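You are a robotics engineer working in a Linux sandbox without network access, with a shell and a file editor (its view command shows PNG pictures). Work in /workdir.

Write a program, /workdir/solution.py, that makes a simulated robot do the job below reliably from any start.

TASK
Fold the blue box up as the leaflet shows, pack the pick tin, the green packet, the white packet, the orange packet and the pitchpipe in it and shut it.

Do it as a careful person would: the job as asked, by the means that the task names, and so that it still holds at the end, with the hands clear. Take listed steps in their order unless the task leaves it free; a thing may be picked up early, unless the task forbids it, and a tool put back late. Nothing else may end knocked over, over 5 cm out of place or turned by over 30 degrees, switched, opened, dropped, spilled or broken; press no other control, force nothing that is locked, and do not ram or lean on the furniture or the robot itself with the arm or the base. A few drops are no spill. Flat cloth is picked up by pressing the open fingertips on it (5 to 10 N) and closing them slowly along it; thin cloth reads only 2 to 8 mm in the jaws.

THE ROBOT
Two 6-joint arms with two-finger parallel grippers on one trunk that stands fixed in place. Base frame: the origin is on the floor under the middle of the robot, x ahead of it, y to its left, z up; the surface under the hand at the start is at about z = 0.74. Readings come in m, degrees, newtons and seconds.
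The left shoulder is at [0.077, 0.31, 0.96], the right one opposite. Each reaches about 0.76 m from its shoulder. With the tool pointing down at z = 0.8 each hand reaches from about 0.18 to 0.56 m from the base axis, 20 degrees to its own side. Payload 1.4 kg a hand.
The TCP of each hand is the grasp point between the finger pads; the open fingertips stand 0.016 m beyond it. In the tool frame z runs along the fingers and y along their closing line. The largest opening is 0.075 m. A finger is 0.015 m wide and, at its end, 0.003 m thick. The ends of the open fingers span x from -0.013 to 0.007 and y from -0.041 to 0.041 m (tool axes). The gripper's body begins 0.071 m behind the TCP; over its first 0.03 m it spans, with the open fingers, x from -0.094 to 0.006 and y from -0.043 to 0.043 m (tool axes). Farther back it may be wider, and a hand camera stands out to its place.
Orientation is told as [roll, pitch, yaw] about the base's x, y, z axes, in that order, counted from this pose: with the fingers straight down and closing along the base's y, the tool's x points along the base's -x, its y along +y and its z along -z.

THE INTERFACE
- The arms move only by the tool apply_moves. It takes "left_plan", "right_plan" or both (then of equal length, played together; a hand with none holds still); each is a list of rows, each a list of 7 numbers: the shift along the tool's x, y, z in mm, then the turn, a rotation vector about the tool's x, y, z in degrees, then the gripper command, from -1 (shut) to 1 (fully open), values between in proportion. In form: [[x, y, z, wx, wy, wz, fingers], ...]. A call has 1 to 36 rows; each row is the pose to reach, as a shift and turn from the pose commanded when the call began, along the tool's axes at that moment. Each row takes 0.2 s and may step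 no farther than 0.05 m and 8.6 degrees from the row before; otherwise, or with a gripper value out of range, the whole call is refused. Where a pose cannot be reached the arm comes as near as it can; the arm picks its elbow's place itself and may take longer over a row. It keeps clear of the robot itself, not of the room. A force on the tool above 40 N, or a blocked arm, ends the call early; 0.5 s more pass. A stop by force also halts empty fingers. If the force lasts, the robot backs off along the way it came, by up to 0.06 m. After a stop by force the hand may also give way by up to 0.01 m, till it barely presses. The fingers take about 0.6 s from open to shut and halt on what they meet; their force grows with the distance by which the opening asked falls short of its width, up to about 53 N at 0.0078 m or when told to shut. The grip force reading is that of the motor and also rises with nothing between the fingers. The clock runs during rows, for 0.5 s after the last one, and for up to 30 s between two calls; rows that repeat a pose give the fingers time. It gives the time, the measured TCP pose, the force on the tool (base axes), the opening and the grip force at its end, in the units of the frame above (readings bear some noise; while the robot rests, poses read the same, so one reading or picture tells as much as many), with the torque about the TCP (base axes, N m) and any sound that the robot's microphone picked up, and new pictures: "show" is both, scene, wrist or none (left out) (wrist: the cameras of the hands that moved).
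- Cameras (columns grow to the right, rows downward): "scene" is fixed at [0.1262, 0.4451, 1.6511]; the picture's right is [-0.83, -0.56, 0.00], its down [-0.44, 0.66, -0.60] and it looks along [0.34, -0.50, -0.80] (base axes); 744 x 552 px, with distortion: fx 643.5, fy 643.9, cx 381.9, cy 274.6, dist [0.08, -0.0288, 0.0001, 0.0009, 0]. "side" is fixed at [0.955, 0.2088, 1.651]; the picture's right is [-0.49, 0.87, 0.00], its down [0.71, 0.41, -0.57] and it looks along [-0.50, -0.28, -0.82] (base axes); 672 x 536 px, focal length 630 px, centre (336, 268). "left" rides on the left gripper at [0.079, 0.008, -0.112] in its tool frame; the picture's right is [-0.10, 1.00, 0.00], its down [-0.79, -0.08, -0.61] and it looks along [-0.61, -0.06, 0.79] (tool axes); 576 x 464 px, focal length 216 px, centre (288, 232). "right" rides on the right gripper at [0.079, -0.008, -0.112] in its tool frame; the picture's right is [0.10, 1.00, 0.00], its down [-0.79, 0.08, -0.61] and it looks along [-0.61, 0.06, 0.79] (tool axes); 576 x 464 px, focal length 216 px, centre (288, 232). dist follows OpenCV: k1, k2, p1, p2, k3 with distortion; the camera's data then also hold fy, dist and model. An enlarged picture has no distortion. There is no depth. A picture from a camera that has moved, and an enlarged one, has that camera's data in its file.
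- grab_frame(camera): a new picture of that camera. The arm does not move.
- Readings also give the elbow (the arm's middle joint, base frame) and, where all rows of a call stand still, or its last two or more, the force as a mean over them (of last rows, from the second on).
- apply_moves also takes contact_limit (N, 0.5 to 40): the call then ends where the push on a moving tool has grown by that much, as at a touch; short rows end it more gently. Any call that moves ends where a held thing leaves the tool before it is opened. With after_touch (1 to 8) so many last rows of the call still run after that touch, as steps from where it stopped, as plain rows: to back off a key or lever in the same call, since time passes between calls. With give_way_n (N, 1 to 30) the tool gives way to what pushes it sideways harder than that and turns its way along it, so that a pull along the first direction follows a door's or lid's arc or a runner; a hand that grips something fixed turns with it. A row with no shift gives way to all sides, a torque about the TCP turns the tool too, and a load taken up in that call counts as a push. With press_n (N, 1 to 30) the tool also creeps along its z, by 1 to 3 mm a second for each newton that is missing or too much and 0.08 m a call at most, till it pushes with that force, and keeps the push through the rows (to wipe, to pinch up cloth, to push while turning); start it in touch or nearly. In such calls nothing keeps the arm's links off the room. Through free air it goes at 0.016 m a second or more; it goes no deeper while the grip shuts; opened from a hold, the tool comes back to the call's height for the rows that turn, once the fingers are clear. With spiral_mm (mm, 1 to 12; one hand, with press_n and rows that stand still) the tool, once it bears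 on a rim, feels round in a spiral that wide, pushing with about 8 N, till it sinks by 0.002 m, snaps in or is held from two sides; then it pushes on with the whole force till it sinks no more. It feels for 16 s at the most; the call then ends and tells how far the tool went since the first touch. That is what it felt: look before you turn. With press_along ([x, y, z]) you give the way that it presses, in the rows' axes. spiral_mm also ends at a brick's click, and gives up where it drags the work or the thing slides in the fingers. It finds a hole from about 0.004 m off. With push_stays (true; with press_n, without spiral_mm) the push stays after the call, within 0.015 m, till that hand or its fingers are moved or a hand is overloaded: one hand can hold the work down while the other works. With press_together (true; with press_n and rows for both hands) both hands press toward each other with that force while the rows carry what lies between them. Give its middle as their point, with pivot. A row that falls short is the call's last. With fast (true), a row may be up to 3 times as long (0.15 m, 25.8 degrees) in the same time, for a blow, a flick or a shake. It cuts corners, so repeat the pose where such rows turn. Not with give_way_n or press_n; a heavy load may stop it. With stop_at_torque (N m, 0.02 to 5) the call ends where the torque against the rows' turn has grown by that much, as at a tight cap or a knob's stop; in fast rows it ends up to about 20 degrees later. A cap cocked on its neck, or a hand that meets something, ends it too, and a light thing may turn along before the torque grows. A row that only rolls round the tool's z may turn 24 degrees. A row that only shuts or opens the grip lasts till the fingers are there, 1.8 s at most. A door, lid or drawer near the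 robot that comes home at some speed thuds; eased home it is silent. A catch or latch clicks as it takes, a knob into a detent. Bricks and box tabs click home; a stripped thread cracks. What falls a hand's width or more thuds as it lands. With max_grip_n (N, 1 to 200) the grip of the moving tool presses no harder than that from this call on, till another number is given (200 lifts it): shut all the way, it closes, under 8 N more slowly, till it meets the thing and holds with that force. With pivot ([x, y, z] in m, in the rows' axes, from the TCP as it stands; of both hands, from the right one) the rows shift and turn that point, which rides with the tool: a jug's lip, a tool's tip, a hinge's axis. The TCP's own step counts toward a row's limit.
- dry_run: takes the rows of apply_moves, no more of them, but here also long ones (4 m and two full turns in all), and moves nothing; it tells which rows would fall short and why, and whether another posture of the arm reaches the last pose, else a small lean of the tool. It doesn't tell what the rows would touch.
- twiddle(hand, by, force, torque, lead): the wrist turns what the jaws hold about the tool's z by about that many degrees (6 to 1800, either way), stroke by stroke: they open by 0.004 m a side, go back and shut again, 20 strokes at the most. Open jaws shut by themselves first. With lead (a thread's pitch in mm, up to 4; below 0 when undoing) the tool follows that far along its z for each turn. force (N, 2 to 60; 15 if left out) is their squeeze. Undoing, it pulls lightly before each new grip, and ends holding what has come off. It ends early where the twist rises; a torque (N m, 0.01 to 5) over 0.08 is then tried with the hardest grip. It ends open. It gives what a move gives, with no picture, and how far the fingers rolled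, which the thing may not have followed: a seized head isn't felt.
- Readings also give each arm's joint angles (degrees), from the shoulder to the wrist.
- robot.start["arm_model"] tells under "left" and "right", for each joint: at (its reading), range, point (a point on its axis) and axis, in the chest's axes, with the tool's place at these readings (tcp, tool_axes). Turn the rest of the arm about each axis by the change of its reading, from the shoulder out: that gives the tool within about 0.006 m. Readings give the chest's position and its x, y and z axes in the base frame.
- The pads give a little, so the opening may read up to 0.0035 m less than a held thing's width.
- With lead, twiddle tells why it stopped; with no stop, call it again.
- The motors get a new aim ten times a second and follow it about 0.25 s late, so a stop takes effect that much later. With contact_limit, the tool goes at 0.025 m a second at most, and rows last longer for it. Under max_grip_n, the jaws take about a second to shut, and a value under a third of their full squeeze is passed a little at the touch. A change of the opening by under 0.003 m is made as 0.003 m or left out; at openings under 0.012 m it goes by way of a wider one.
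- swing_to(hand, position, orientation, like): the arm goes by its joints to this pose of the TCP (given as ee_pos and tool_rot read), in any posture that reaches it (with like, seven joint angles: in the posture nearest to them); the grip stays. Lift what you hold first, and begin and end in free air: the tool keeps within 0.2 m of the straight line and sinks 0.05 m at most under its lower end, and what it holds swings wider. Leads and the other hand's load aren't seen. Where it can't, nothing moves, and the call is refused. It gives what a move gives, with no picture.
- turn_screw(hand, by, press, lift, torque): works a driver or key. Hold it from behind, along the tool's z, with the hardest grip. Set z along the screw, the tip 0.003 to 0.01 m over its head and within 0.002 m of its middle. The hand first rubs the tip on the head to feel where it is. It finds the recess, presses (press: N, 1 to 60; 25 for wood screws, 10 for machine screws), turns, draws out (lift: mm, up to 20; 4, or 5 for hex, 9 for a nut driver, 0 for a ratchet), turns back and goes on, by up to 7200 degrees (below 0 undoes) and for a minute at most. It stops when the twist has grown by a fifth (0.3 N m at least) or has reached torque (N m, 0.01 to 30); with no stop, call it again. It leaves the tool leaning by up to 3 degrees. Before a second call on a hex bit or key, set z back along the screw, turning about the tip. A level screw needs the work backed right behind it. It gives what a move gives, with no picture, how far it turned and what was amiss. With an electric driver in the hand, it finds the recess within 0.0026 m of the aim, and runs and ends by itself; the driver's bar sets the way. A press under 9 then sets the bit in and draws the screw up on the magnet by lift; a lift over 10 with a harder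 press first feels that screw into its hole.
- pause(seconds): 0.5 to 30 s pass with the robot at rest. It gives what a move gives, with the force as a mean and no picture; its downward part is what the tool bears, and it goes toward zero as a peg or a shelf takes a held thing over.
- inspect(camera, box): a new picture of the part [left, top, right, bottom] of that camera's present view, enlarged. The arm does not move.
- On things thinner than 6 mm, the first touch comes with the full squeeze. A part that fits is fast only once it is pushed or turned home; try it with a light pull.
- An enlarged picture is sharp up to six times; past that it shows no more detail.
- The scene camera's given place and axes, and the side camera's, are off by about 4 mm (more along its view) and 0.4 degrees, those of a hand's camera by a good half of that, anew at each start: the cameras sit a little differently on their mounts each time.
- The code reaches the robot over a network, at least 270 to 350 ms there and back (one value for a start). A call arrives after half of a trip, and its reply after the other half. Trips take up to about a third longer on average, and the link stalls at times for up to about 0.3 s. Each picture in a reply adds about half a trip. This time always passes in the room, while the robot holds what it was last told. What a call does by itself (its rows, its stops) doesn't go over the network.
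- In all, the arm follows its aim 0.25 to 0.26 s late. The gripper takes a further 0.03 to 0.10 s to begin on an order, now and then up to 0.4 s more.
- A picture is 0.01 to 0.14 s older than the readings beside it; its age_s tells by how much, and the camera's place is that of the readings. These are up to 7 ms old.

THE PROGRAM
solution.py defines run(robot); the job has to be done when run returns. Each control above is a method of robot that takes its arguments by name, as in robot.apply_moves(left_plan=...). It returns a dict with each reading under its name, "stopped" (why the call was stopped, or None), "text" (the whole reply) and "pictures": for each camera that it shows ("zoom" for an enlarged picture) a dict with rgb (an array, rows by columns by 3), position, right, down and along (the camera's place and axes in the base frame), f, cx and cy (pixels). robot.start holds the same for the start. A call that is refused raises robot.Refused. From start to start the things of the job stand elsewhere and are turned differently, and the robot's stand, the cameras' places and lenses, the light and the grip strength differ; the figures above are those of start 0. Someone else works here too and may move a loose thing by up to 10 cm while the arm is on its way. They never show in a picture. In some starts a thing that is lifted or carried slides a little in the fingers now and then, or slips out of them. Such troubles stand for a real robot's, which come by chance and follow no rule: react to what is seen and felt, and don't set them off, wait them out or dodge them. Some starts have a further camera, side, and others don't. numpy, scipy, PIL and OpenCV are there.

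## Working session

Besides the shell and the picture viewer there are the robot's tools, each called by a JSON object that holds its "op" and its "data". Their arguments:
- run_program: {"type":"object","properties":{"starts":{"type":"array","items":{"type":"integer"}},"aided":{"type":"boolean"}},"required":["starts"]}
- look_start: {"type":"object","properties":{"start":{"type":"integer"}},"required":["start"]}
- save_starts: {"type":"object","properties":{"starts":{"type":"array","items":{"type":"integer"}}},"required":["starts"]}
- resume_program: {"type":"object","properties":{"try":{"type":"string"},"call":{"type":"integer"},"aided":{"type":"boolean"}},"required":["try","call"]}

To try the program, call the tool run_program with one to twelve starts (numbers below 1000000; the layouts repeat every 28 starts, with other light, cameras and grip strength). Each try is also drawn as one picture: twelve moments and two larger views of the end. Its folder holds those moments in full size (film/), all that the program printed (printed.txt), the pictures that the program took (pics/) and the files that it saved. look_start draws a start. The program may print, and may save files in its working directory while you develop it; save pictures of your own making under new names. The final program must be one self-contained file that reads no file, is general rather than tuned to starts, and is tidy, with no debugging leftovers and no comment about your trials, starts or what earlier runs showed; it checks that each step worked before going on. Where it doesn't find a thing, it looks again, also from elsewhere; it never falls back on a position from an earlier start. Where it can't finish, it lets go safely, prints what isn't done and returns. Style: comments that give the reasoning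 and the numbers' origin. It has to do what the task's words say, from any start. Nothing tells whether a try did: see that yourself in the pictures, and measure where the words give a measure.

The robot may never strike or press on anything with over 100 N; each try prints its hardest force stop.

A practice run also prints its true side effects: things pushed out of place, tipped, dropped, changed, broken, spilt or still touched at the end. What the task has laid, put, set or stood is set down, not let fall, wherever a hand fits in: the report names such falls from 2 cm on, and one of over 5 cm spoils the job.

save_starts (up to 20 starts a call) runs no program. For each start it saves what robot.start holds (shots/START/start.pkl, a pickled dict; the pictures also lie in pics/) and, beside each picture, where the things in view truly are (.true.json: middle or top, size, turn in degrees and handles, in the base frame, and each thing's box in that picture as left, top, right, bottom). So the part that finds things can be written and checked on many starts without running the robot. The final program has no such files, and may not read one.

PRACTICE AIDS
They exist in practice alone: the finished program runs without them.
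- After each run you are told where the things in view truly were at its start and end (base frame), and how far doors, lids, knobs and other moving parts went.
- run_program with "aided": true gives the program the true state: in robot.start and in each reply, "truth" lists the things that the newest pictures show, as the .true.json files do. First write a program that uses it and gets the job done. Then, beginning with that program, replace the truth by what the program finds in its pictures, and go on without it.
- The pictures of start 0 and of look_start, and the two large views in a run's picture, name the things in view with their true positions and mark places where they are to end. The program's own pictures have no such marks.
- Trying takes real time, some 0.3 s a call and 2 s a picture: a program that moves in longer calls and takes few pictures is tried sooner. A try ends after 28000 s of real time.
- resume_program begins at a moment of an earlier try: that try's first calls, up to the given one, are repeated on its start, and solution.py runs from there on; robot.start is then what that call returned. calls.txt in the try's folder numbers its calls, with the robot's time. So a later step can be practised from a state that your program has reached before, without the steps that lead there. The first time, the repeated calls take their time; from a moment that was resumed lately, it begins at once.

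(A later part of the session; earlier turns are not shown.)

```bash
cd /workdir && ls && ls src exp tools && wc -l src/* exp/*
```

```text
__pycache__
b.sh
exp
last.sh
old
pics
runs
shots
solution.py
src
start0
tools
v
exp:
dev.py
dr.py
e1.py
e2.py
e3.py
e4.py
e5.py
lib.py
rig0.py
s1.py
s10.py
s11.py
s12.py
s13.py
s2.py
s3.py
s4.py
s5.py
s6.py
s7.py
s8.py
s9.py
state
t_cal.py
t_cal2.py
t_cal3.py
t_dry.py

src:
10_geom.py
20_box.py
30_vision.py
40_hands.py

tools:
cl.py
fake.py
u.py
    159 src/10_geom.py
    153 src/20_box.py
    408 src/30_vision.py
    117 src/40_hands.py
     70 exp/dev.py
     21 exp/dr.py
     19 exp/e1.py
     15 exp/e2.py
     19 exp/e3.py
     16 exp/e4.py
     17 exp/e5.py
     38 exp/lib.py
     98 exp/rig0.py
     17 exp/s1.py
     16 exp/s10.py
     23 exp/s11.py
     24 exp/s12.py
     27 exp/s13.py
     28 exp/s2.py
     22 exp/s3.py
     28 exp/s4.py
      6 exp/s5.py
     22 exp/s6.py
     34 exp/s7.py
      7 exp/s8.py
     32 exp/s9.py
      0 exp/state
     27 exp/t_cal.py
     32 exp/t_cal2.py
     38 exp/t_cal3.py
     11 exp/t_dry.py
   1544 totalwc: exp/state: Is a directory
```

```bash
cd /workdir && cat src/0* src/10_geom.py src/20_box.py
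```

```text
import collections
import dataclasses
import functools
import itertools
import math

import cv2
import numpy as np
from scipy.spatial.distance import cdist
from scipy.spatial.transform import Rotation

MM = 1e-3
TABLE = 0.74  # the height of the table's top
HANDS = ('left', 'right')
SIGN = {'left': 1, 'right': -1}
OTHER = {'left': 'right', 'right': 'left'}
TOOL_DOWN = np.diag([-1.0, 1.0, -1.0])  # the tool's axes at roll = pitch = yaw = 0


class Trouble(Exception):
    """A step did not work."""


class Slipped(Trouble):
    """What a hand held has left it."""


# --------------------------------------------------------------------------- geometry

def rot(axis, degrees):
    """Rotation matrix about a unit axis (Rodrigues)."""
    x, y, z = axis
    k = np.array([[0, -z, y], [z, 0, -x], [-y, x, 0]], float)
    a = math.radians(degrees)
    return np.eye(3) + math.sin(a) * k + (1 - math.cos(a)) * (k @ k)


def rot_z(degrees):
    return rot((0, 0, 1), degrees)


def rot_vec(degrees):
    return cv2.Rodrigues(np.radians(np.asarray(degrees, float)))[0]


def vec_rot(matrix):
    return Rotation.from_matrix(matrix).as_rotvec(degrees=True)


def pose(position=(0, 0, 0), axes=np.eye(3)):
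    t = np.eye(4)
    t[:3, :3], t[:3, 3] = axes, position
    return t


def on_table(x, y, yaw=0.0):
    """A frame that lies on the table's top."""
    return pose((x, y, TABLE), rot_z(yaw))


def heading(t):
    return math.degrees(math.atan2(t[1, 0], t[0, 0]))


def inverse(t):
    return pose(-t[:3, :3].T @ t[:3, 3], t[:3, :3].T)


def apply(t, points):
    return np.asarray(points, float) @ t[:3, :3].T + t[:3, 3]


def turn_about(point, axis, degrees):
    r = rot(axis, degrees)
    return pose(point - r @ point, r)


def unit(v):
    v = np.asarray(v, float)
    return v / np.linalg.norm(v, axis=-1, keepdims=True)


def wrap(degrees, period=360):
    return (degrees + period / 2) % period - period / 2


def blend(a, b, s):
    """The pose a share s of the way from a to b."""
    turn = vec_rot(a[:3, :3].T @ b[:3, :3])
    return pose(a[:3, 3] + s * (b[:3, 3] - a[:3, 3]), a[:3, :3] @ rot_vec(s * turn))


def gap(a, b):
    """Distance (m) and turn (degrees) between two poses."""
    return np.linalg.norm(a[:3, 3] - b[:3, 3]), np.linalg.norm(vec_rot(a[:3, :3].T @ b[:3, :3]))


def rectangle(x0, x1, y0, y1):
    return np.array([(x0, y0, 0), (x1, y0, 0), (x1, y1, 0), (x0, y1, 0)], float)


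def distances(blocks, spheres):
    """How far each sphere (x, y, z, radius) is from the nearest block (frame, low, high)."""
    frames, low, high = map(np.array, zip(*blocks))
    local = (spheres[:, :3] - frames[:, None, :3, 3]) @ frames[:, :3, :3]
    beyond = np.maximum(low[:, None] - local, local - high[:, None])
    signed = np.linalg.norm(np.maximum(beyond, 0), axis=2) + np.minimum(beyond.max(2), 0)
    return signed.min(0) - spheres[:, 3]


def read_pose(reply, hand):
    axes = Rotation.from_euler('xyz', reply[hand + '_tool_rot'], degrees=True).as_matrix()
    return pose(reply[hand + '_ee_pos'], axes @ TOOL_DOWN)


class Chain:
    """One arm's kinematics, from robot.start['arm_model'] (its third joint is a dummy)."""
    USED = [0, 1, 3, 4, 5, 6]

    def __init__(self, start, hand):
        model = start['arm_model'][hand]
        chest = pose(start['chest position'], np.array(start['chest axes']).T)
        self.at = np.array(model['at'])[self.USED]
        self.low, self.high = np.array(model['range'])[self.USED].T
        self.points = apply(chest, np.array(model['point'])[self.USED])
        self.axes = unit(np.array(model['axis'])[self.USED] @ chest[:3, :3].T)
        axes = Rotation.from_matrix(np.array(model['tool_axes']).T).as_matrix()
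        self.tool = chest @ pose(model['tcp'], axes)

    def forward(self, q):
        """The tool's pose, and a point and the direction of each joint's axis."""
        t, points, axes = np.eye(4), [], []
        for point, axis, angle in zip(self.points, self.axes, q - self.at):
            points.append(apply(t, point))
            axes.append(t[:3, :3] @ axis)
            t = t @ turn_about(point, axis, angle)
        return t @ self.tool, np.array(points), np.array(axes)

    def guess(self, goal):
        """A posture near the one for this pose: the arm turned toward it, the wrist rolled."""
        toward = goal[:3, 3] - 0.2 * goal[:3, 2] - self.points[0]
        swing = math.degrees(math.atan2(toward[1], toward[0]))
        yaw = math.degrees(math.atan2(-goal[0, 1], goal[1, 1]))
        return np.array([swing, 35, 110, 25, 90, np.clip(wrap(swing - yaw), -110, 110)])

    def solve(self, goal, q, margin=2.0):
        """Joint angles for a pose by damped least squares, and whether they reach it."""
        q = np.array(q, float)
        for _ in range(40):
            t, points, axes = self.forward(q)
            turn = np.radians(vec_rot(goal[:3, :3] @ t[:3, :3].T))
            error = np.r_[goal[:3, 3] - t[:3, 3], 0.2 * turn]
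            if np.linalg.norm(error) < 1e-4:
                return q, True
            jac = np.vstack([np.cross(axes, t[:3, 3] - points).T, 0.2 * axes.T])
            step = np.degrees(np.linalg.solve(jac.T @ jac + 1e-5 * np.eye(6), jac.T @ error))
            step *= min(1.0, 25 / np.abs(step).max())
            q = np.clip(q + step, self.low + margin, self.high - margin)
        return q, False


# --------------------------------------------------------------------------- the box

# The blank in its own frame, in mm, measured in rectified close-ups: the origin is on the table
# under the floor's middle, x points to the lid, y to the left. The creases lie in the middle of
# the card's thickness. A panel is (parent, point on its crease, the crease's direction, outline);
# a positive angle lifts it off the table. The floor's own angle is its tilt about the back crease.
CARD = 3.0
Panel = collections.namedtuple('Panel', 'parent point axis outline')


def make_panels():
    def both_halves(half):
        return half + [(x, -y) for x, y in reversed(half)]

    panels = {
        'floor': (None, (71.5, 0), (0, 1), both_halves([(-71.5, 86.5), (71.5, 86.5)])),
        'front': ('floor', (-71.5, 0), (0, 1), both_halves([(-118.6, 87.5), (-71.5, 87.5)])),
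        'top': ('front', (-118.6, 0), (0, 1), both_halves([(-125.3, 83.4), (-118.6, 83.4)])),
        'inner': ('top', (-125.3, 0), (0, 1), both_halves(
            [(-170.7, 29), (-173.7, 31), (-173.7, 63), (-170.7, 65), (-170.7, 80.4), (-125.3, 83.2)])),
        'back': ('floor', (71.5, 0), (0, -1), both_halves([(71.5, 86.5), (119, 86.5)])),
        'lid': ('back', (119, 0), (0, -1), both_halves([(119, 81.8), (251.5, 81.8)])),
        'flap': ('lid', (251.5, 0), (0, -1), both_halves([(251.5, 76.5), (289.9, 65)])),
    }
    for side, s in (('left', 1), ('right', -1)):
        def mirrored(points):
            return [(x, s * y) for x, y in points][::s]

        panels[side + ' side'] = ('floor', (0, s * 86.5), (s, 0), mirrored(
            [(-69, 86.5), (-69, 133.2), (69, 133.2), (69, 86.5)]))
        panels[side + ' front ear'] = (side + ' side', (-68, 0), (0, 1), mirrored(
            [(-128.4, 89.4), (-128.4, 121), (-108.3, 131.4), (-68, 131.4), (-68, 89.4)]))
        panels[side + ' back ear'] = (side + ' side', (68, 0), (0, -1), mirrored(
            [(68, 89.4), (68, 131.4), (103, 131.4), (122.4, 121), (122.4, 89.4)]))
        panels[side + ' wing'] = ('lid', (0, s * 81.8), (s, 0), mirrored(
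            [(125, 81.8), (126.8, 90.3), (131.6, 97.4), (140.2, 104.8), (151.6, 112.4),
             (167.5, 120.3), (229.4, 120.3), (244.3, 81.8)]))
    return {name: Panel(parent, np.array([*point, CARD / 2]) * MM, np.array([*axis, 0.0]),
                        np.array(outline, float) * MM)
            for name, (parent, point, axis, outline) in panels.items()}


PANELS = make_panels()
SLOTS = [np.array([(-67, s * 29), (-62.8, s * 29), (-62.8, s * 66), (-67, s * 66)])[::s] * MM
         for s in (1, -1)]


def panel_poses(angles):
    """For each panel, the motion from its place in the flat blank to its folded place."""
    poses = {}
    for name, (parent, point, axis, _) in PANELS.items():
        poses[name] = poses.get(parent, np.eye(4)) @ turn_about(point, axis, angles.get(name, 0.0))
    return poses


def carried_by(name):
    """A panel and all those that hang on it."""
    return [name] + [n for child, panel in PANELS.items() if panel.parent == name
                     for n in carried_by(child)]


def on_panel(name, angles, x, y, off):
    """Where the blank's point (x, y) goes, taken `off` out from the panel's outer face (mm)."""
    return apply(panel_poses(angles)[name], np.array([x, y, -off]) * MM) / MM


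def inside(outline, xy):
    """Which points lie within an outline (crossing count)."""
    a, b = outline, np.roll(outline, -1, 0)
    x, y = xy[..., 0, None], xy[..., 1, None]
    crossing = a[:, 0] + (y - a[:, 1]) * (b[:, 0] - a[:, 0]) / (b[:, 1] - a[:, 1] + 1e-12)
    return (((a[:, 1] > y) != (b[:, 1] > y)) & (x < crossing)).sum(-1) % 2 == 1


def rim_samples(spacing=0.004):
    """Points along each panel's rim: (points, outward directions, is it a cut and not a crease)."""
    rims = {}
    for name, (*_, outline) in PANELS.items():
        points, outward = [], []
        for loop in [outline] + (SLOTS if name == 'floor' else []):
            for a, b in zip(loop, np.roll(loop, -1, 0)):
                n = int(np.linalg.norm(b - a) / spacing)
                points += [a + (b - a) * (i + 0.5) / n for i in range(n)]
                outward += [unit([a[1] - b[1], b[0] - a[0]])] * n
        points, outward = np.array(points), np.array(outward)
        beyond = points + 0.0012 * outward
        crease = np.any([inside(other.outline, beyond) for key, other in PANELS.items()
                         if key != name and key != 'floor'], 0)
        if name != 'floor':
            crease |= inside(PANELS['floor'].outline, beyond)
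        zeros = np.zeros((len(points), 1))
        rims[name] = np.hstack([points, zeros + CARD / 2 * MM]), np.hstack([outward, zeros]), ~crease
    return rims


RIMS = rim_samples()


@dataclasses.dataclass(frozen=True)
class Box:
    """Where the box lies and how far each crease is folded."""
    frame: np.ndarray
    angles: dict

    def folded(self, angles):
        return Box(self.frame, {**self.angles, **angles})

    def poses(self):
        return {name: self.frame @ t for name, t in panel_poses(self.angles).items()}

    def outlines(self):
        return [apply(t, np.insert(PANELS[name].outline, 2, CARD / 2 * MM, axis=1))
                for name, t in self.poses().items()]

    def blocks(self):
        return [(t, [*PANELS[name].outline.min(0), 0], [*PANELS[name].outline.max(0), CARD * MM])
                for name, t in self.poses().items()]


# --------------------------------------------------------------------------- the things to pack

@dataclasses.dataclass(frozen=True)
class Thing:
    """Sizes in mm. Its frame lies under its middle, with x along its longer side."""
    name: str
    colour: str
    size: tuple
    slot: tuple  # its place on the box's floor: x, y and turn
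    round: bool = False

    def footprint(self, margin=0.0):
        x, y = self.size[0] / 2 + margin, self.size[1] / 2 + margin
        if self.round:
            return np.array([rot_z(a) @ [x, 0, 0] for a in range(0, 360, 15)]) * MM
        return rectangle(-x, x, -y, y) * MM

    def block(self, frame):
        x, y, z = np.array(self.size) * MM
        return frame, [-x / 2, -y / 2, 0], [x / 2, y / 2, z]


# Two rows that leave 7 mm or more between the things and to where the flap, the wings and the
# ears come to stand, and 17 mm for the fingers. The front row is filled first, because the
# fingers' slanted edges reach back over the other one.
THINGS = [
    Thing('green packet', 'green', (56, 36, 18), (-22, 49, 0)),
    Thing('white packet', 'white', (62, 26, 17), (-21, 1, 0)),
    Thing('orange packet', 'orange', (48, 38, 20), (-26, -48, 0)),
    Thing('pick tin', 'red', (58, 42, 17), (38, 37, 90)),
    Thing('pitchpipe', 'black', (52, 52, 17), (33, -40, 0), round=True),
]cat: 'src/0*': No such file or directory
```

```bash
cd /workdir && cat src/30_vision.py
```

```text
# --------------------------------------------------------------------------- pictures

# Hues as (log(red / green), log(blue / green)), counted from that of the table's wood in the same
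# picture, which takes out each camera's cast. They are medians over many pictures.
WOOD = (0.14, -0.29)
HUES = {'wood': (0, 0), 'planks': (0.13, 0.19), 'grey': (-0.125, 0.26), 'blue': (-0.53, 0.65),
        'red': (0.75, 0.17), 'green': (-0.58, -0.19), 'orange': (0.48, -0.57)}


class View:
    """A picture with its camera. `pose` has the picture's right, down and along as its axes."""

    def __init__(self, picture, camera):
        self.camera = camera
        axes = np.array([picture['right'], picture['down'], picture['along']]).T
        self.pose = pose(picture['position'], Rotation.from_matrix(axes).as_matrix())
        self.seat, self.joints = self.pose, None  # for a hand's camera: on the tool, and the arm's
        self.focal = np.array([picture['f'], picture.get('fy', picture['f'])])
        # The given centre counts from the picture's corner, array indices from a pixel's middle.
        self.centre = np.array([picture['cx'], picture['cy']]) - 0.5
        self.dist = np.array(picture.get('dist', np.zeros(5)), float)

        smooth = cv2.GaussianBlur(np.asarray(picture['rgb'], np.float32), (0, 0), 0.7)
        self.blueness = smooth[..., 2] - smooth[..., 0]
        logs = np.log(smooth + 4)
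        hue, light = logs[..., [0, 2]] - logs[..., [1]], logs[..., 1]
        woody = np.all(np.abs(hue - WOOD) < (0.13, 0.14), -1) & (light > 3.5)
        enough = woody.mean() > 0.01
        hue -= np.median(hue[woody], 0) if enough else WOOD
        self.light = light - (np.median(light[woody]) if enough else 4.9)
        self.label = np.argmin([((hue - h) ** 2).sum(-1) for h in np.float32(list(HUES.values()))], 0)
        # The arms are grey, black and white; thin grey lines are only blue and wood blurred.
        square = np.ones((5, 5), np.uint8)
        self.hidden = cv2.dilate(cv2.morphologyEx(self.shows('grey'), cv2.MORPH_OPEN, square), square)

    def shows(self, *colours):
        """1 where the picture has one of these colours, else 0."""
        found = np.isin(self.label, [i for i, name in enumerate(HUES) if name in colours])
        grey = self.label == list(HUES).index('grey')
        if 'white' in colours:
            found |= grey & (self.light > -0.25)
        if 'black' in colours:
            found |= grey & (self.light < -0.35)
        return found.astype(np.float32)

    def pixels(self, local):
        """Pixels of points given in the camera's own frame."""
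        xy = local[..., :2] / np.maximum(local[..., 2:], 1e-3)
        if self.dist.any():
            k1, k2, p1, p2, k3 = self.dist
            x, y = xy[..., 0], xy[..., 1]
            r = np.minimum(x * x + y * y, 1.5)
            s = 1 + r * (k1 + r * (k2 + r * k3))
            xy = np.stack([x * s + 2 * p1 * x * y + p2 * (r + 2 * x * x),
                           y * s + p1 * (r + 2 * y * y) + 2 * p2 * x * y], -1)
        return xy * self.focal + self.centre

    def project(self, points):
        return self.pixels(apply(inverse(self.pose), points))

    def rays(self, pixels):
        """Directions, in the camera's own frame, of the rays through these pixels."""
        xy = (pixels - self.centre) / self.focal
        ones = np.ones(xy.shape[:-1] + (1,))
        for _ in range(4 if self.dist.any() else 0):
            xy = xy + (pixels - self.pixels(np.concatenate([xy, ones], -1))) / self.focal
        return np.concatenate([xy, ones], -1)

    def shadow(self, points, level):
        """Where these points seem to lie on a level."""
        eye = self.pose[:3, 3]
        return eye + (points - eye) * (eye[2] - level) / np.maximum(eye[2] - points[:, 2:], 0.01)

    def within(self, pixels, margin):
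        size = np.array(self.label.shape[::-1])
        return np.all((pixels > margin) & (pixels < size - 1 - margin), -1)


def sample(image, pixels):
    """Interpolated values at an array of pixels (rows x columns x 2); 0 outside the picture."""
    pixels = np.clip(pixels, -1e4, 1e4).astype(np.float32)
    return cv2.remap(image, pixels[..., 0], pixels[..., 1], cv2.INTER_LINEAR)


# --------------------------------------------------------------------------- seen from above

class Plan:
    """A square grid on a level, in which pictures and outlines are compared as seen from above."""

    def __init__(self, middle, half, cell, level=TABLE):
        self.middle, self.cell, self.half = np.array(middle[:2]), cell, round(half / cell)
        self.level = level

    def points(self):
        steps = np.arange(-self.half, self.half + 1) * self.cell
        x, y = np.meshgrid(steps + self.middle[0], steps + self.middle[1])
        return np.stack([x, y, np.full_like(x, self.level)], -1)

    def picture(self, view, image):
        return sample(image, view.project(self.points))

    def draw(self, outlines):
        canvas = np.zeros((2 * self.half + 1,) * 2, np.uint8)
        for outline in outlines:
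            corners = ((outline[:, :2] - self.middle) / self.cell + self.half) * 16
            cv2.fillPoly(canvas, [np.round(corners).astype(np.int32)], 255, cv2.LINE_AA, 4)
        return canvas.astype(np.float32) / 255

    def stencil(self, within, around=None):
        """Weights that give the mean within some outlines, less that in a band around them."""
        inner = self.draw(within)
        if around is None:
            return inner / inner.sum()
        band = np.maximum(self.draw(around) - inner, 0)
        return inner / inner.sum() - band / band.sum()


def match(views, image, stencil, size, middle, span, cell, yaws, level=TABLE):
    """The frame, within `span` of `middle`, at which a shape of this size fits the views best.

    Also gives its score in the best view. The scores are cubed before they are summed, so that
    views in which something stands in the way count for little."""
    small, shifts = Plan(middle, size, cell, level), Plan(middle, span, cell, level)
    large = Plan(middle, (small.half + shifts.half) * cell, cell, level)
    maps = [(view, large.picture(view, image(view))) for view in views]
    best = -1.0, 0.0, on_table(*middle[:2])
    for yaw in yaws:
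        frame = on_table(*middle[:2], yaw)
        scores = np.array([cv2.matchTemplate(seen, stencil(small, view, frame), cv2.TM_CCORR)
                           for view, seen in maps])
        total = (np.maximum(scores, 0) ** 3).sum(0)
        at = np.unravel_index(total.argmax(), total.shape)
        if total[at] > best[0]:
            best = total[at], scores[:, at[0], at[1]].max(), on_table(*shifts.points[at][:2], yaw)
    return best[2], best[1]


def find_table(views):
    """The frame at the table's front right corner: wood within its two edges, none outside."""
    def stencil(plan, view, frame):
        def bands(near, far):
            return [apply(frame, rectangle(near, far, near, 0.62)),
                    apply(frame, rectangle(near, 0.48, near, far))]
        return plan.stencil(bands(0, 0.04), bands(-0.04, 0.04))

    def image(view):  # the blank may overhang the edge, so blue tells nothing
        return view.shows('wood') + 0.5 * view.shows('blue')

    frame, _ = match(views, image, stencil, 0.66, (0.45, -0.35), 0.4, 0.01, range(-60, 61, 3))
    yaws = heading(frame) + np.arange(-3, 3.1, 0.5)
    return match(views, image, stencil, 0.66, frame[:3, 3], 0.03, 0.003, yaws)


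def find_box(views, box, span, turn):
    """The box, folded as it is, moved to where its outline covers most blue and least else."""
    def stencil(plan, view, frame):
        return plan.stencil([view.shadow(o, TABLE) for o in Box(frame, box.angles).outlines()])

    def image(view):  # an arm may hide part of it, so grey tells nothing
        return 2 * view.shows('blue') + view.shows('grey') - 1

    yaws = heading(box.frame) + np.arange(-turn, turn + 0.1, 3)
    frame, _ = match(views, image, stencil, 0.33, box.frame[:3, 3], span, 0.006, yaws)
    yaws = heading(frame) + np.arange(-3, 3.1, 1)
    frame, score = match(views, image, stencil, 0.33, frame[:3, 3], 0.015, 0.003, yaws)
    return Box(frame, box.angles), score


def fit_thing(views, thing, middle, span, cell, yaws, base=TABLE):
    """The frame at which a thing's outline parts its colour and its print from what is around."""
    level = base + thing.size[2] / 2 * MM

    def stencil(plan, view, frame):
        def outline(margin):
            foot = apply(frame, thing.footprint(margin))[:, :2]
            corners = np.vstack([np.insert(foot, 2, z, axis=1) for z in (base, 2 * level - base)])
            return [cv2.convexHull(np.float32(view.shadow(corners, level)[:, :2]))[:, 0]]
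        return plan.stencil(outline(0), outline(6))

    return match(views, lambda view: view.shows(thing.colour, 'grey'), stencil, 0.06, middle,
                 span, cell, [0] if thing.round else yaws, level)


def find_thing(views, thing, middle, span, allowed):
    """A thing's frame, or None. `allowed` tells for an array of points whether it may be there."""
    plan = Plan(middle, span, 0.004, TABLE + 0.012)
    spot = Plan(middle, 0.055, 0.004)
    ring = np.linalg.norm(spot.points[..., :2] - spot.middle, axis=-1)
    core, around = ring < 0.015, (ring > 0.038) & (ring < 0.052)
    weights = np.float32(core / core.sum() - around / around.sum())
    scores = np.array([cv2.filter2D(plan.picture(view, view.shows(thing.colour)), -1, weights)
                       for view in views])
    total = (np.maximum(scores - 0.15, 0) ** 2).sum(0) * allowed(plan.points)
    found = []
    for _ in range(3):
        at = np.unravel_index(total.argmax(), total.shape)
        if total[at] < 0.05:
            break
        best = np.argsort(-scores[:, at[0], at[1]])[:4]
        frame, score = fit_thing([views[i] for i in best], thing, plan.points[at], 0.02, 0.002,
                                 range(0, 180, 6))
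        if score > 0.55:  # a thing in full view scores 0.8 to 0.95, a corner of an arm under 0.5
            found.append((score ** 3 * total[at], frame))
        total[np.linalg.norm(plan.points - plan.points[at], axis=-1) < 0.04] = 0
    return max(found, key=lambda pair: pair[0])[1] if found else None


# --------------------------------------------------------------------------- the box's rims

def first_hit(to_camera, rays):
    """The index of the panel whose face each ray meets first (-1: none)."""
    depth, index = np.full(len(rays), np.inf), np.full(len(rays), -1)
    for i, (name, t) in enumerate(to_camera.items()):
        eye, d, outline = inverse(t)[:3, 3], rays @ t[:3, :3], PANELS[name].outline
        along = ((CARD * MM if eye[2] > 0 else 0.0) - eye[2]) / (d[:, 2] + 1e-12)
        xy = eye[:2] + along[:, None] * d[:, :2]
        hit = (along > 0) & (along < depth) & np.all((xy > outline.min(0)) & (xy < outline.max(0)), 1)
        if hit.any():
            hit[hit] = inside(outline, xy[hit])
        if name == 'floor':
            hit &= ~(inside(SLOTS[0], xy) | inside(SLOTS[1], xy))
        depth[hit], index[hit] = along[hit], i
    return index


def visible_rims(view, poses, only):
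    """The points of some panels' rims at which the picture should turn from blue to something else.

    Gives each one's panel, its place in the camera's frame, its pixel and the outward direction."""
    to_camera = {name: inverse(view.pose) @ t for name, t in poses.items()}
    parts = []
    for name in only:
        t, (rim, outward, cut) = to_camera[name], RIMS[name]
        up = np.array([0, 0, math.copysign(CARD / 2 * MM, inverse(t)[2, 3])])
        local = apply(t, rim + up)
        at = view.pixels(local)
        tangent = outward[:, [1, 0, 2]] * [1, -1, 0]
        normal = unit((view.pixels(apply(t, rim + up + MM * tangent)) - at)[:, ::-1] * [1, -1] + 1e-9)
        out = ((view.pixels(apply(t, rim + up + MM * outward)) - at) * normal).sum(1)
        normal *= np.sign(out)[:, None]
        # A cut edge is brown: where it is 2 px wide it shows even in front of another panel.
        brown = cut & (((view.pixels(apply(t, rim - up)) - at) * normal).sum(1) > 2)
        keep = view.within(at, 4) & (local[:, 2] > 0.03) & (np.abs(out) > 0.12)
        index = np.full(len(rim), list(PANELS).index(name))
        parts.append([part[keep] for part in (index, local, at, normal, brown)])
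    index, local, at, normal, brown = map(np.concatenate, zip(*parts))
    rays = view.rays(np.vstack([at + step * normal for step in (-1.2, 2, 4)]))
    own, near, far = first_hit(to_camera, rays).reshape(3, -1)
    keep = (own == index) & (brown | ((near < 0) & (far < 0)))
    return index[keep], local[keep], at[keep], normal[keep]


def find_rims(view, pixels, normals, reach):
    """How far along each normal the blue ends (px), whether it does so within reach, and whether
    the place is in view at all."""
    if not len(pixels):
        return np.zeros(0), np.zeros(0, bool), np.zeros(0, bool)
    steps = np.arange(-reach - 2.5, reach + 2.51, 0.5)
    line = pixels[:, None] + steps[None, :, None] * normals[:, None]
    blue, hidden = sample(view.blueness, line), sample(view.hidden, line)
    offsets, before = steps[4:-4], blue[:, :-8]
    fall = blue[:, 2:-6] - blue[:, 6:-2]
    clear = hidden[:, 4:-4] + hidden[:, 8:] < 0.1
    good = (before > 15) & (fall > 0.35 * before) & clear
    good[:, 1:-1] &= (fall[:, 1:-1] >= fall[:, :-2]) & (fall[:, 1:-1] >= fall[:, 2:])
    good[:, [0, -1]] = False
    best = np.argmin(np.where(good, np.abs(offsets), 1e9), 1).clip(1, len(offsets) - 2)
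    rows = np.arange(len(pixels))
    a, b, c = (fall[rows, best + k] for k in (-1, 0, 1))
    peak = np.clip(0.25 * (a - c) / np.minimum(a - 2 * b + c, -1e-6), -0.25, 0.25)
    return offsets[best] + peak, good[rows, best], clear[:, len(offsets) // 2]


def agreement(views, box, only=tuple(PANELS)):
    """How many points of these panels' rims are in view, and how many of those are where told."""
    poses, in_view, met = box.poses(), 0, 0
    for view in views:
        _, _, pixels, normals = visible_rims(view, poses, only)
        _, found, clear = find_rims(view, pixels, normals, 1.5 if view.joints is None else 3)
        in_view, met = in_view + (found | clear).sum(), met + found.sum()
    return in_view, met


class Eyes:
    """Takes pictures, and fits the box to them, and with it the errors of cameras and joints."""

    def __init__(self, robot, hands):
        self.robot, self.hands = robot, hands
        self.fixed = [name for name in ('side', 'scene') if name in robot.start['pictures']]
        self.mount = {name: np.zeros(6) for name in (*self.fixed, *HANDS)}  # mm and degrees

    def view(self, camera):
        self.hands.reply = reply = self.robot.grab_frame(camera=camera)
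        view = View(reply['pictures'][camera], camera)
        if camera in HANDS:
            view.seat = inverse(read_pose(reply, camera)) @ view.pose
            view.joints = self.hands.joints(camera)
        self.place(view)
        return view

    def place(self, view, mount=0.0, offset=0.0):
        """Give a view its true pose. Returns its arm's joint axes as (points, directions)."""
        mount = self.mount[view.camera] + mount
        view.pose = view.seat @ pose(mount[:3] * MM, rot_vec(mount[3:]))
        if view.joints is None:
            return None
        q = view.joints + self.hands.offset[view.camera] + offset
        tool, *axes = self.hands.chain[view.camera].forward(q)
        view.pose = tool @ view.pose
        return axes

    def fit(self, views, box, play, reaches, learn=False):
        """The box that fits the rims best, by least squares with each unknown's spread as a prior.

        The unknowns, in mm and degrees: the box's place, its creases (`play` gives their spreads),
        a small error of each view's own and, to `learn` them, the cameras' mounts and the joints'
        offsets. The rims are sought anew for each of the `reaches` (mm)."""
        spread = {'box': [30, 30, 10], 'creases': [play.get(name, 1e-3) for name in PANELS]}
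        for i, view in enumerate(views):
            on_hand = view.joints is not None
            spread[i] = np.repeat((0.8, 0.25) if on_hand else (0.4, 0.03), 3)
            if learn:
                spread[view.camera] = np.repeat((2.5, 0.25) if on_hand else (5, 0.5), 3)
                if on_hand:
                    spread[view.camera, 'joints'] = np.full(6, 2.5)
        ends = np.cumsum([0] + [len(s) for s in spread.values()])
        column = {key: slice(a, b) for key, a, b in zip(spread, ends, ends[1:])}
        prior, x = 1 / np.concatenate(list(spread.values())) ** 2, np.zeros(ends[-1])
        hangs = np.array([[n in carried_by(crease) for crease in PANELS] for n in PANELS])

        def value(key):
            return x[column[key]] if key in column else 0.0

        def moved():
            dx, dy, turn = value('box')
            angles = {n: box.angles.get(n, 0.0) + d for n, d in zip(PANELS, value('creases'))}
            return Box(box.frame @ pose((dx * MM, dy * MM, 0), rot_z(turn)), angles)

        for reach in reaches:
            now, rows, misses, scales = moved(), [], [], []
            poses = now.poses()
            creases = ([apply(t, PANELS[n].point) for n, t in poses.items()],
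                       [t[:3, :3] @ PANELS[n].axis for n, t in poses.items()])
            for i, view in enumerate(views):
                arm = self.place(view, value(i) + value(view.camera), value((view.camera, 'joints')))
                index, local, pixels, normals = visible_rims(view, poses, PANELS)
                if len(index) < 10:
                    continue
                span = max(2, round(reach * MM * view.focal[0] / np.median(local[:, 2])))
                miss, found, _ = find_rims(view, pixels, normals, span)
                # How far a rim's image moves along its normal for each m that its point moves.
                across = normals * view.focal / local[:, 2:]
                pull = np.c_[across, -(across * local[:, :2]).sum(1) / local[:, 2]] @ view.pose[:3, :3].T
                moment = np.cross(apply(view.pose, local), pull)

                def by_turns(points, axes):
                    return np.radians(moment @ np.transpose(axes) + pull @ np.cross(points, axes).T)

                def by_motion(t):
                    return np.c_[pull @ t[:3, :3] * MM, by_turns([t[:3, 3]] * 3, t[:3, :3].T)]

                jac = np.zeros((len(index), len(x)))
                jac[:, column['box']] = by_motion(now.frame)[:, [0, 1, 5]]
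                jac[:, column['creases']] = by_turns(*creases) * hangs[index]
                jac[:, column[i]] = -by_motion(view.pose)
                if learn:
                    jac[:, column[view.camera]] = jac[:, column[i]]
                    if arm:
                        jac[:, column[view.camera, 'joints']] = -by_turns(*arm)
                rows.append(jac[found])
                misses.append(miss[found])
                scales.append(np.full(found.sum(), 0.3 + span / 4))
            if not rows:
                break
            jac, miss, scale = map(np.concatenate, (rows, misses, scales))
            step = np.zeros(len(x))
            for _ in range(4):
                # Neighbouring points share their errors, so each counts as if 2 px were its noise.
                weight = 0.25 / (1 + ((miss - jac @ step) / scale) ** 2)
                step = np.linalg.solve((jac.T * weight) @ jac + np.diag(prior),
                                       jac.T @ (weight * miss) - prior * x)
            x += step
        for camera in self.mount:
            self.mount[camera] = self.mount[camera] + value(camera)
        for hand in HANDS:
            self.hands.offset[hand] = self.hands.offset[hand] + value((hand, 'joints'))
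        for i, view in enumerate(views):
            self.place(view, value(i))
        return moved()

    def track(self, views, box, ranges):
        """The box after small moves, and with the creases in `ranges` anywhere within those."""
        play = {name: 4 for name in PANELS if abs(box.angles.get(name, 0)) > 3}
        box = self.fit(views, box, play, (10, 5))
        for name, (low, high) in ranges.items():
            def merit(angle):
                in_view, met = agreement(views, box.folded({name: angle}), carried_by(name))
                return met - 0.3 * in_view - 0.1 * abs(angle - box.angles.get(name, 0))

            # Steps that move the panel's far end by about 3 mm.
            far = max(np.abs((PANELS[n].outline - PANELS[name].point[:2])
                             @ PANELS[name].axis[[1, 0]]).max() for n in carried_by(name))
            box = box.folded({name: max(np.arange(low, high + 0.1, max(1.5, 0.17 / far)), key=merit)})
            play[name] = 8
        return self.fit(views, box, play, (5, 3, 2))
```

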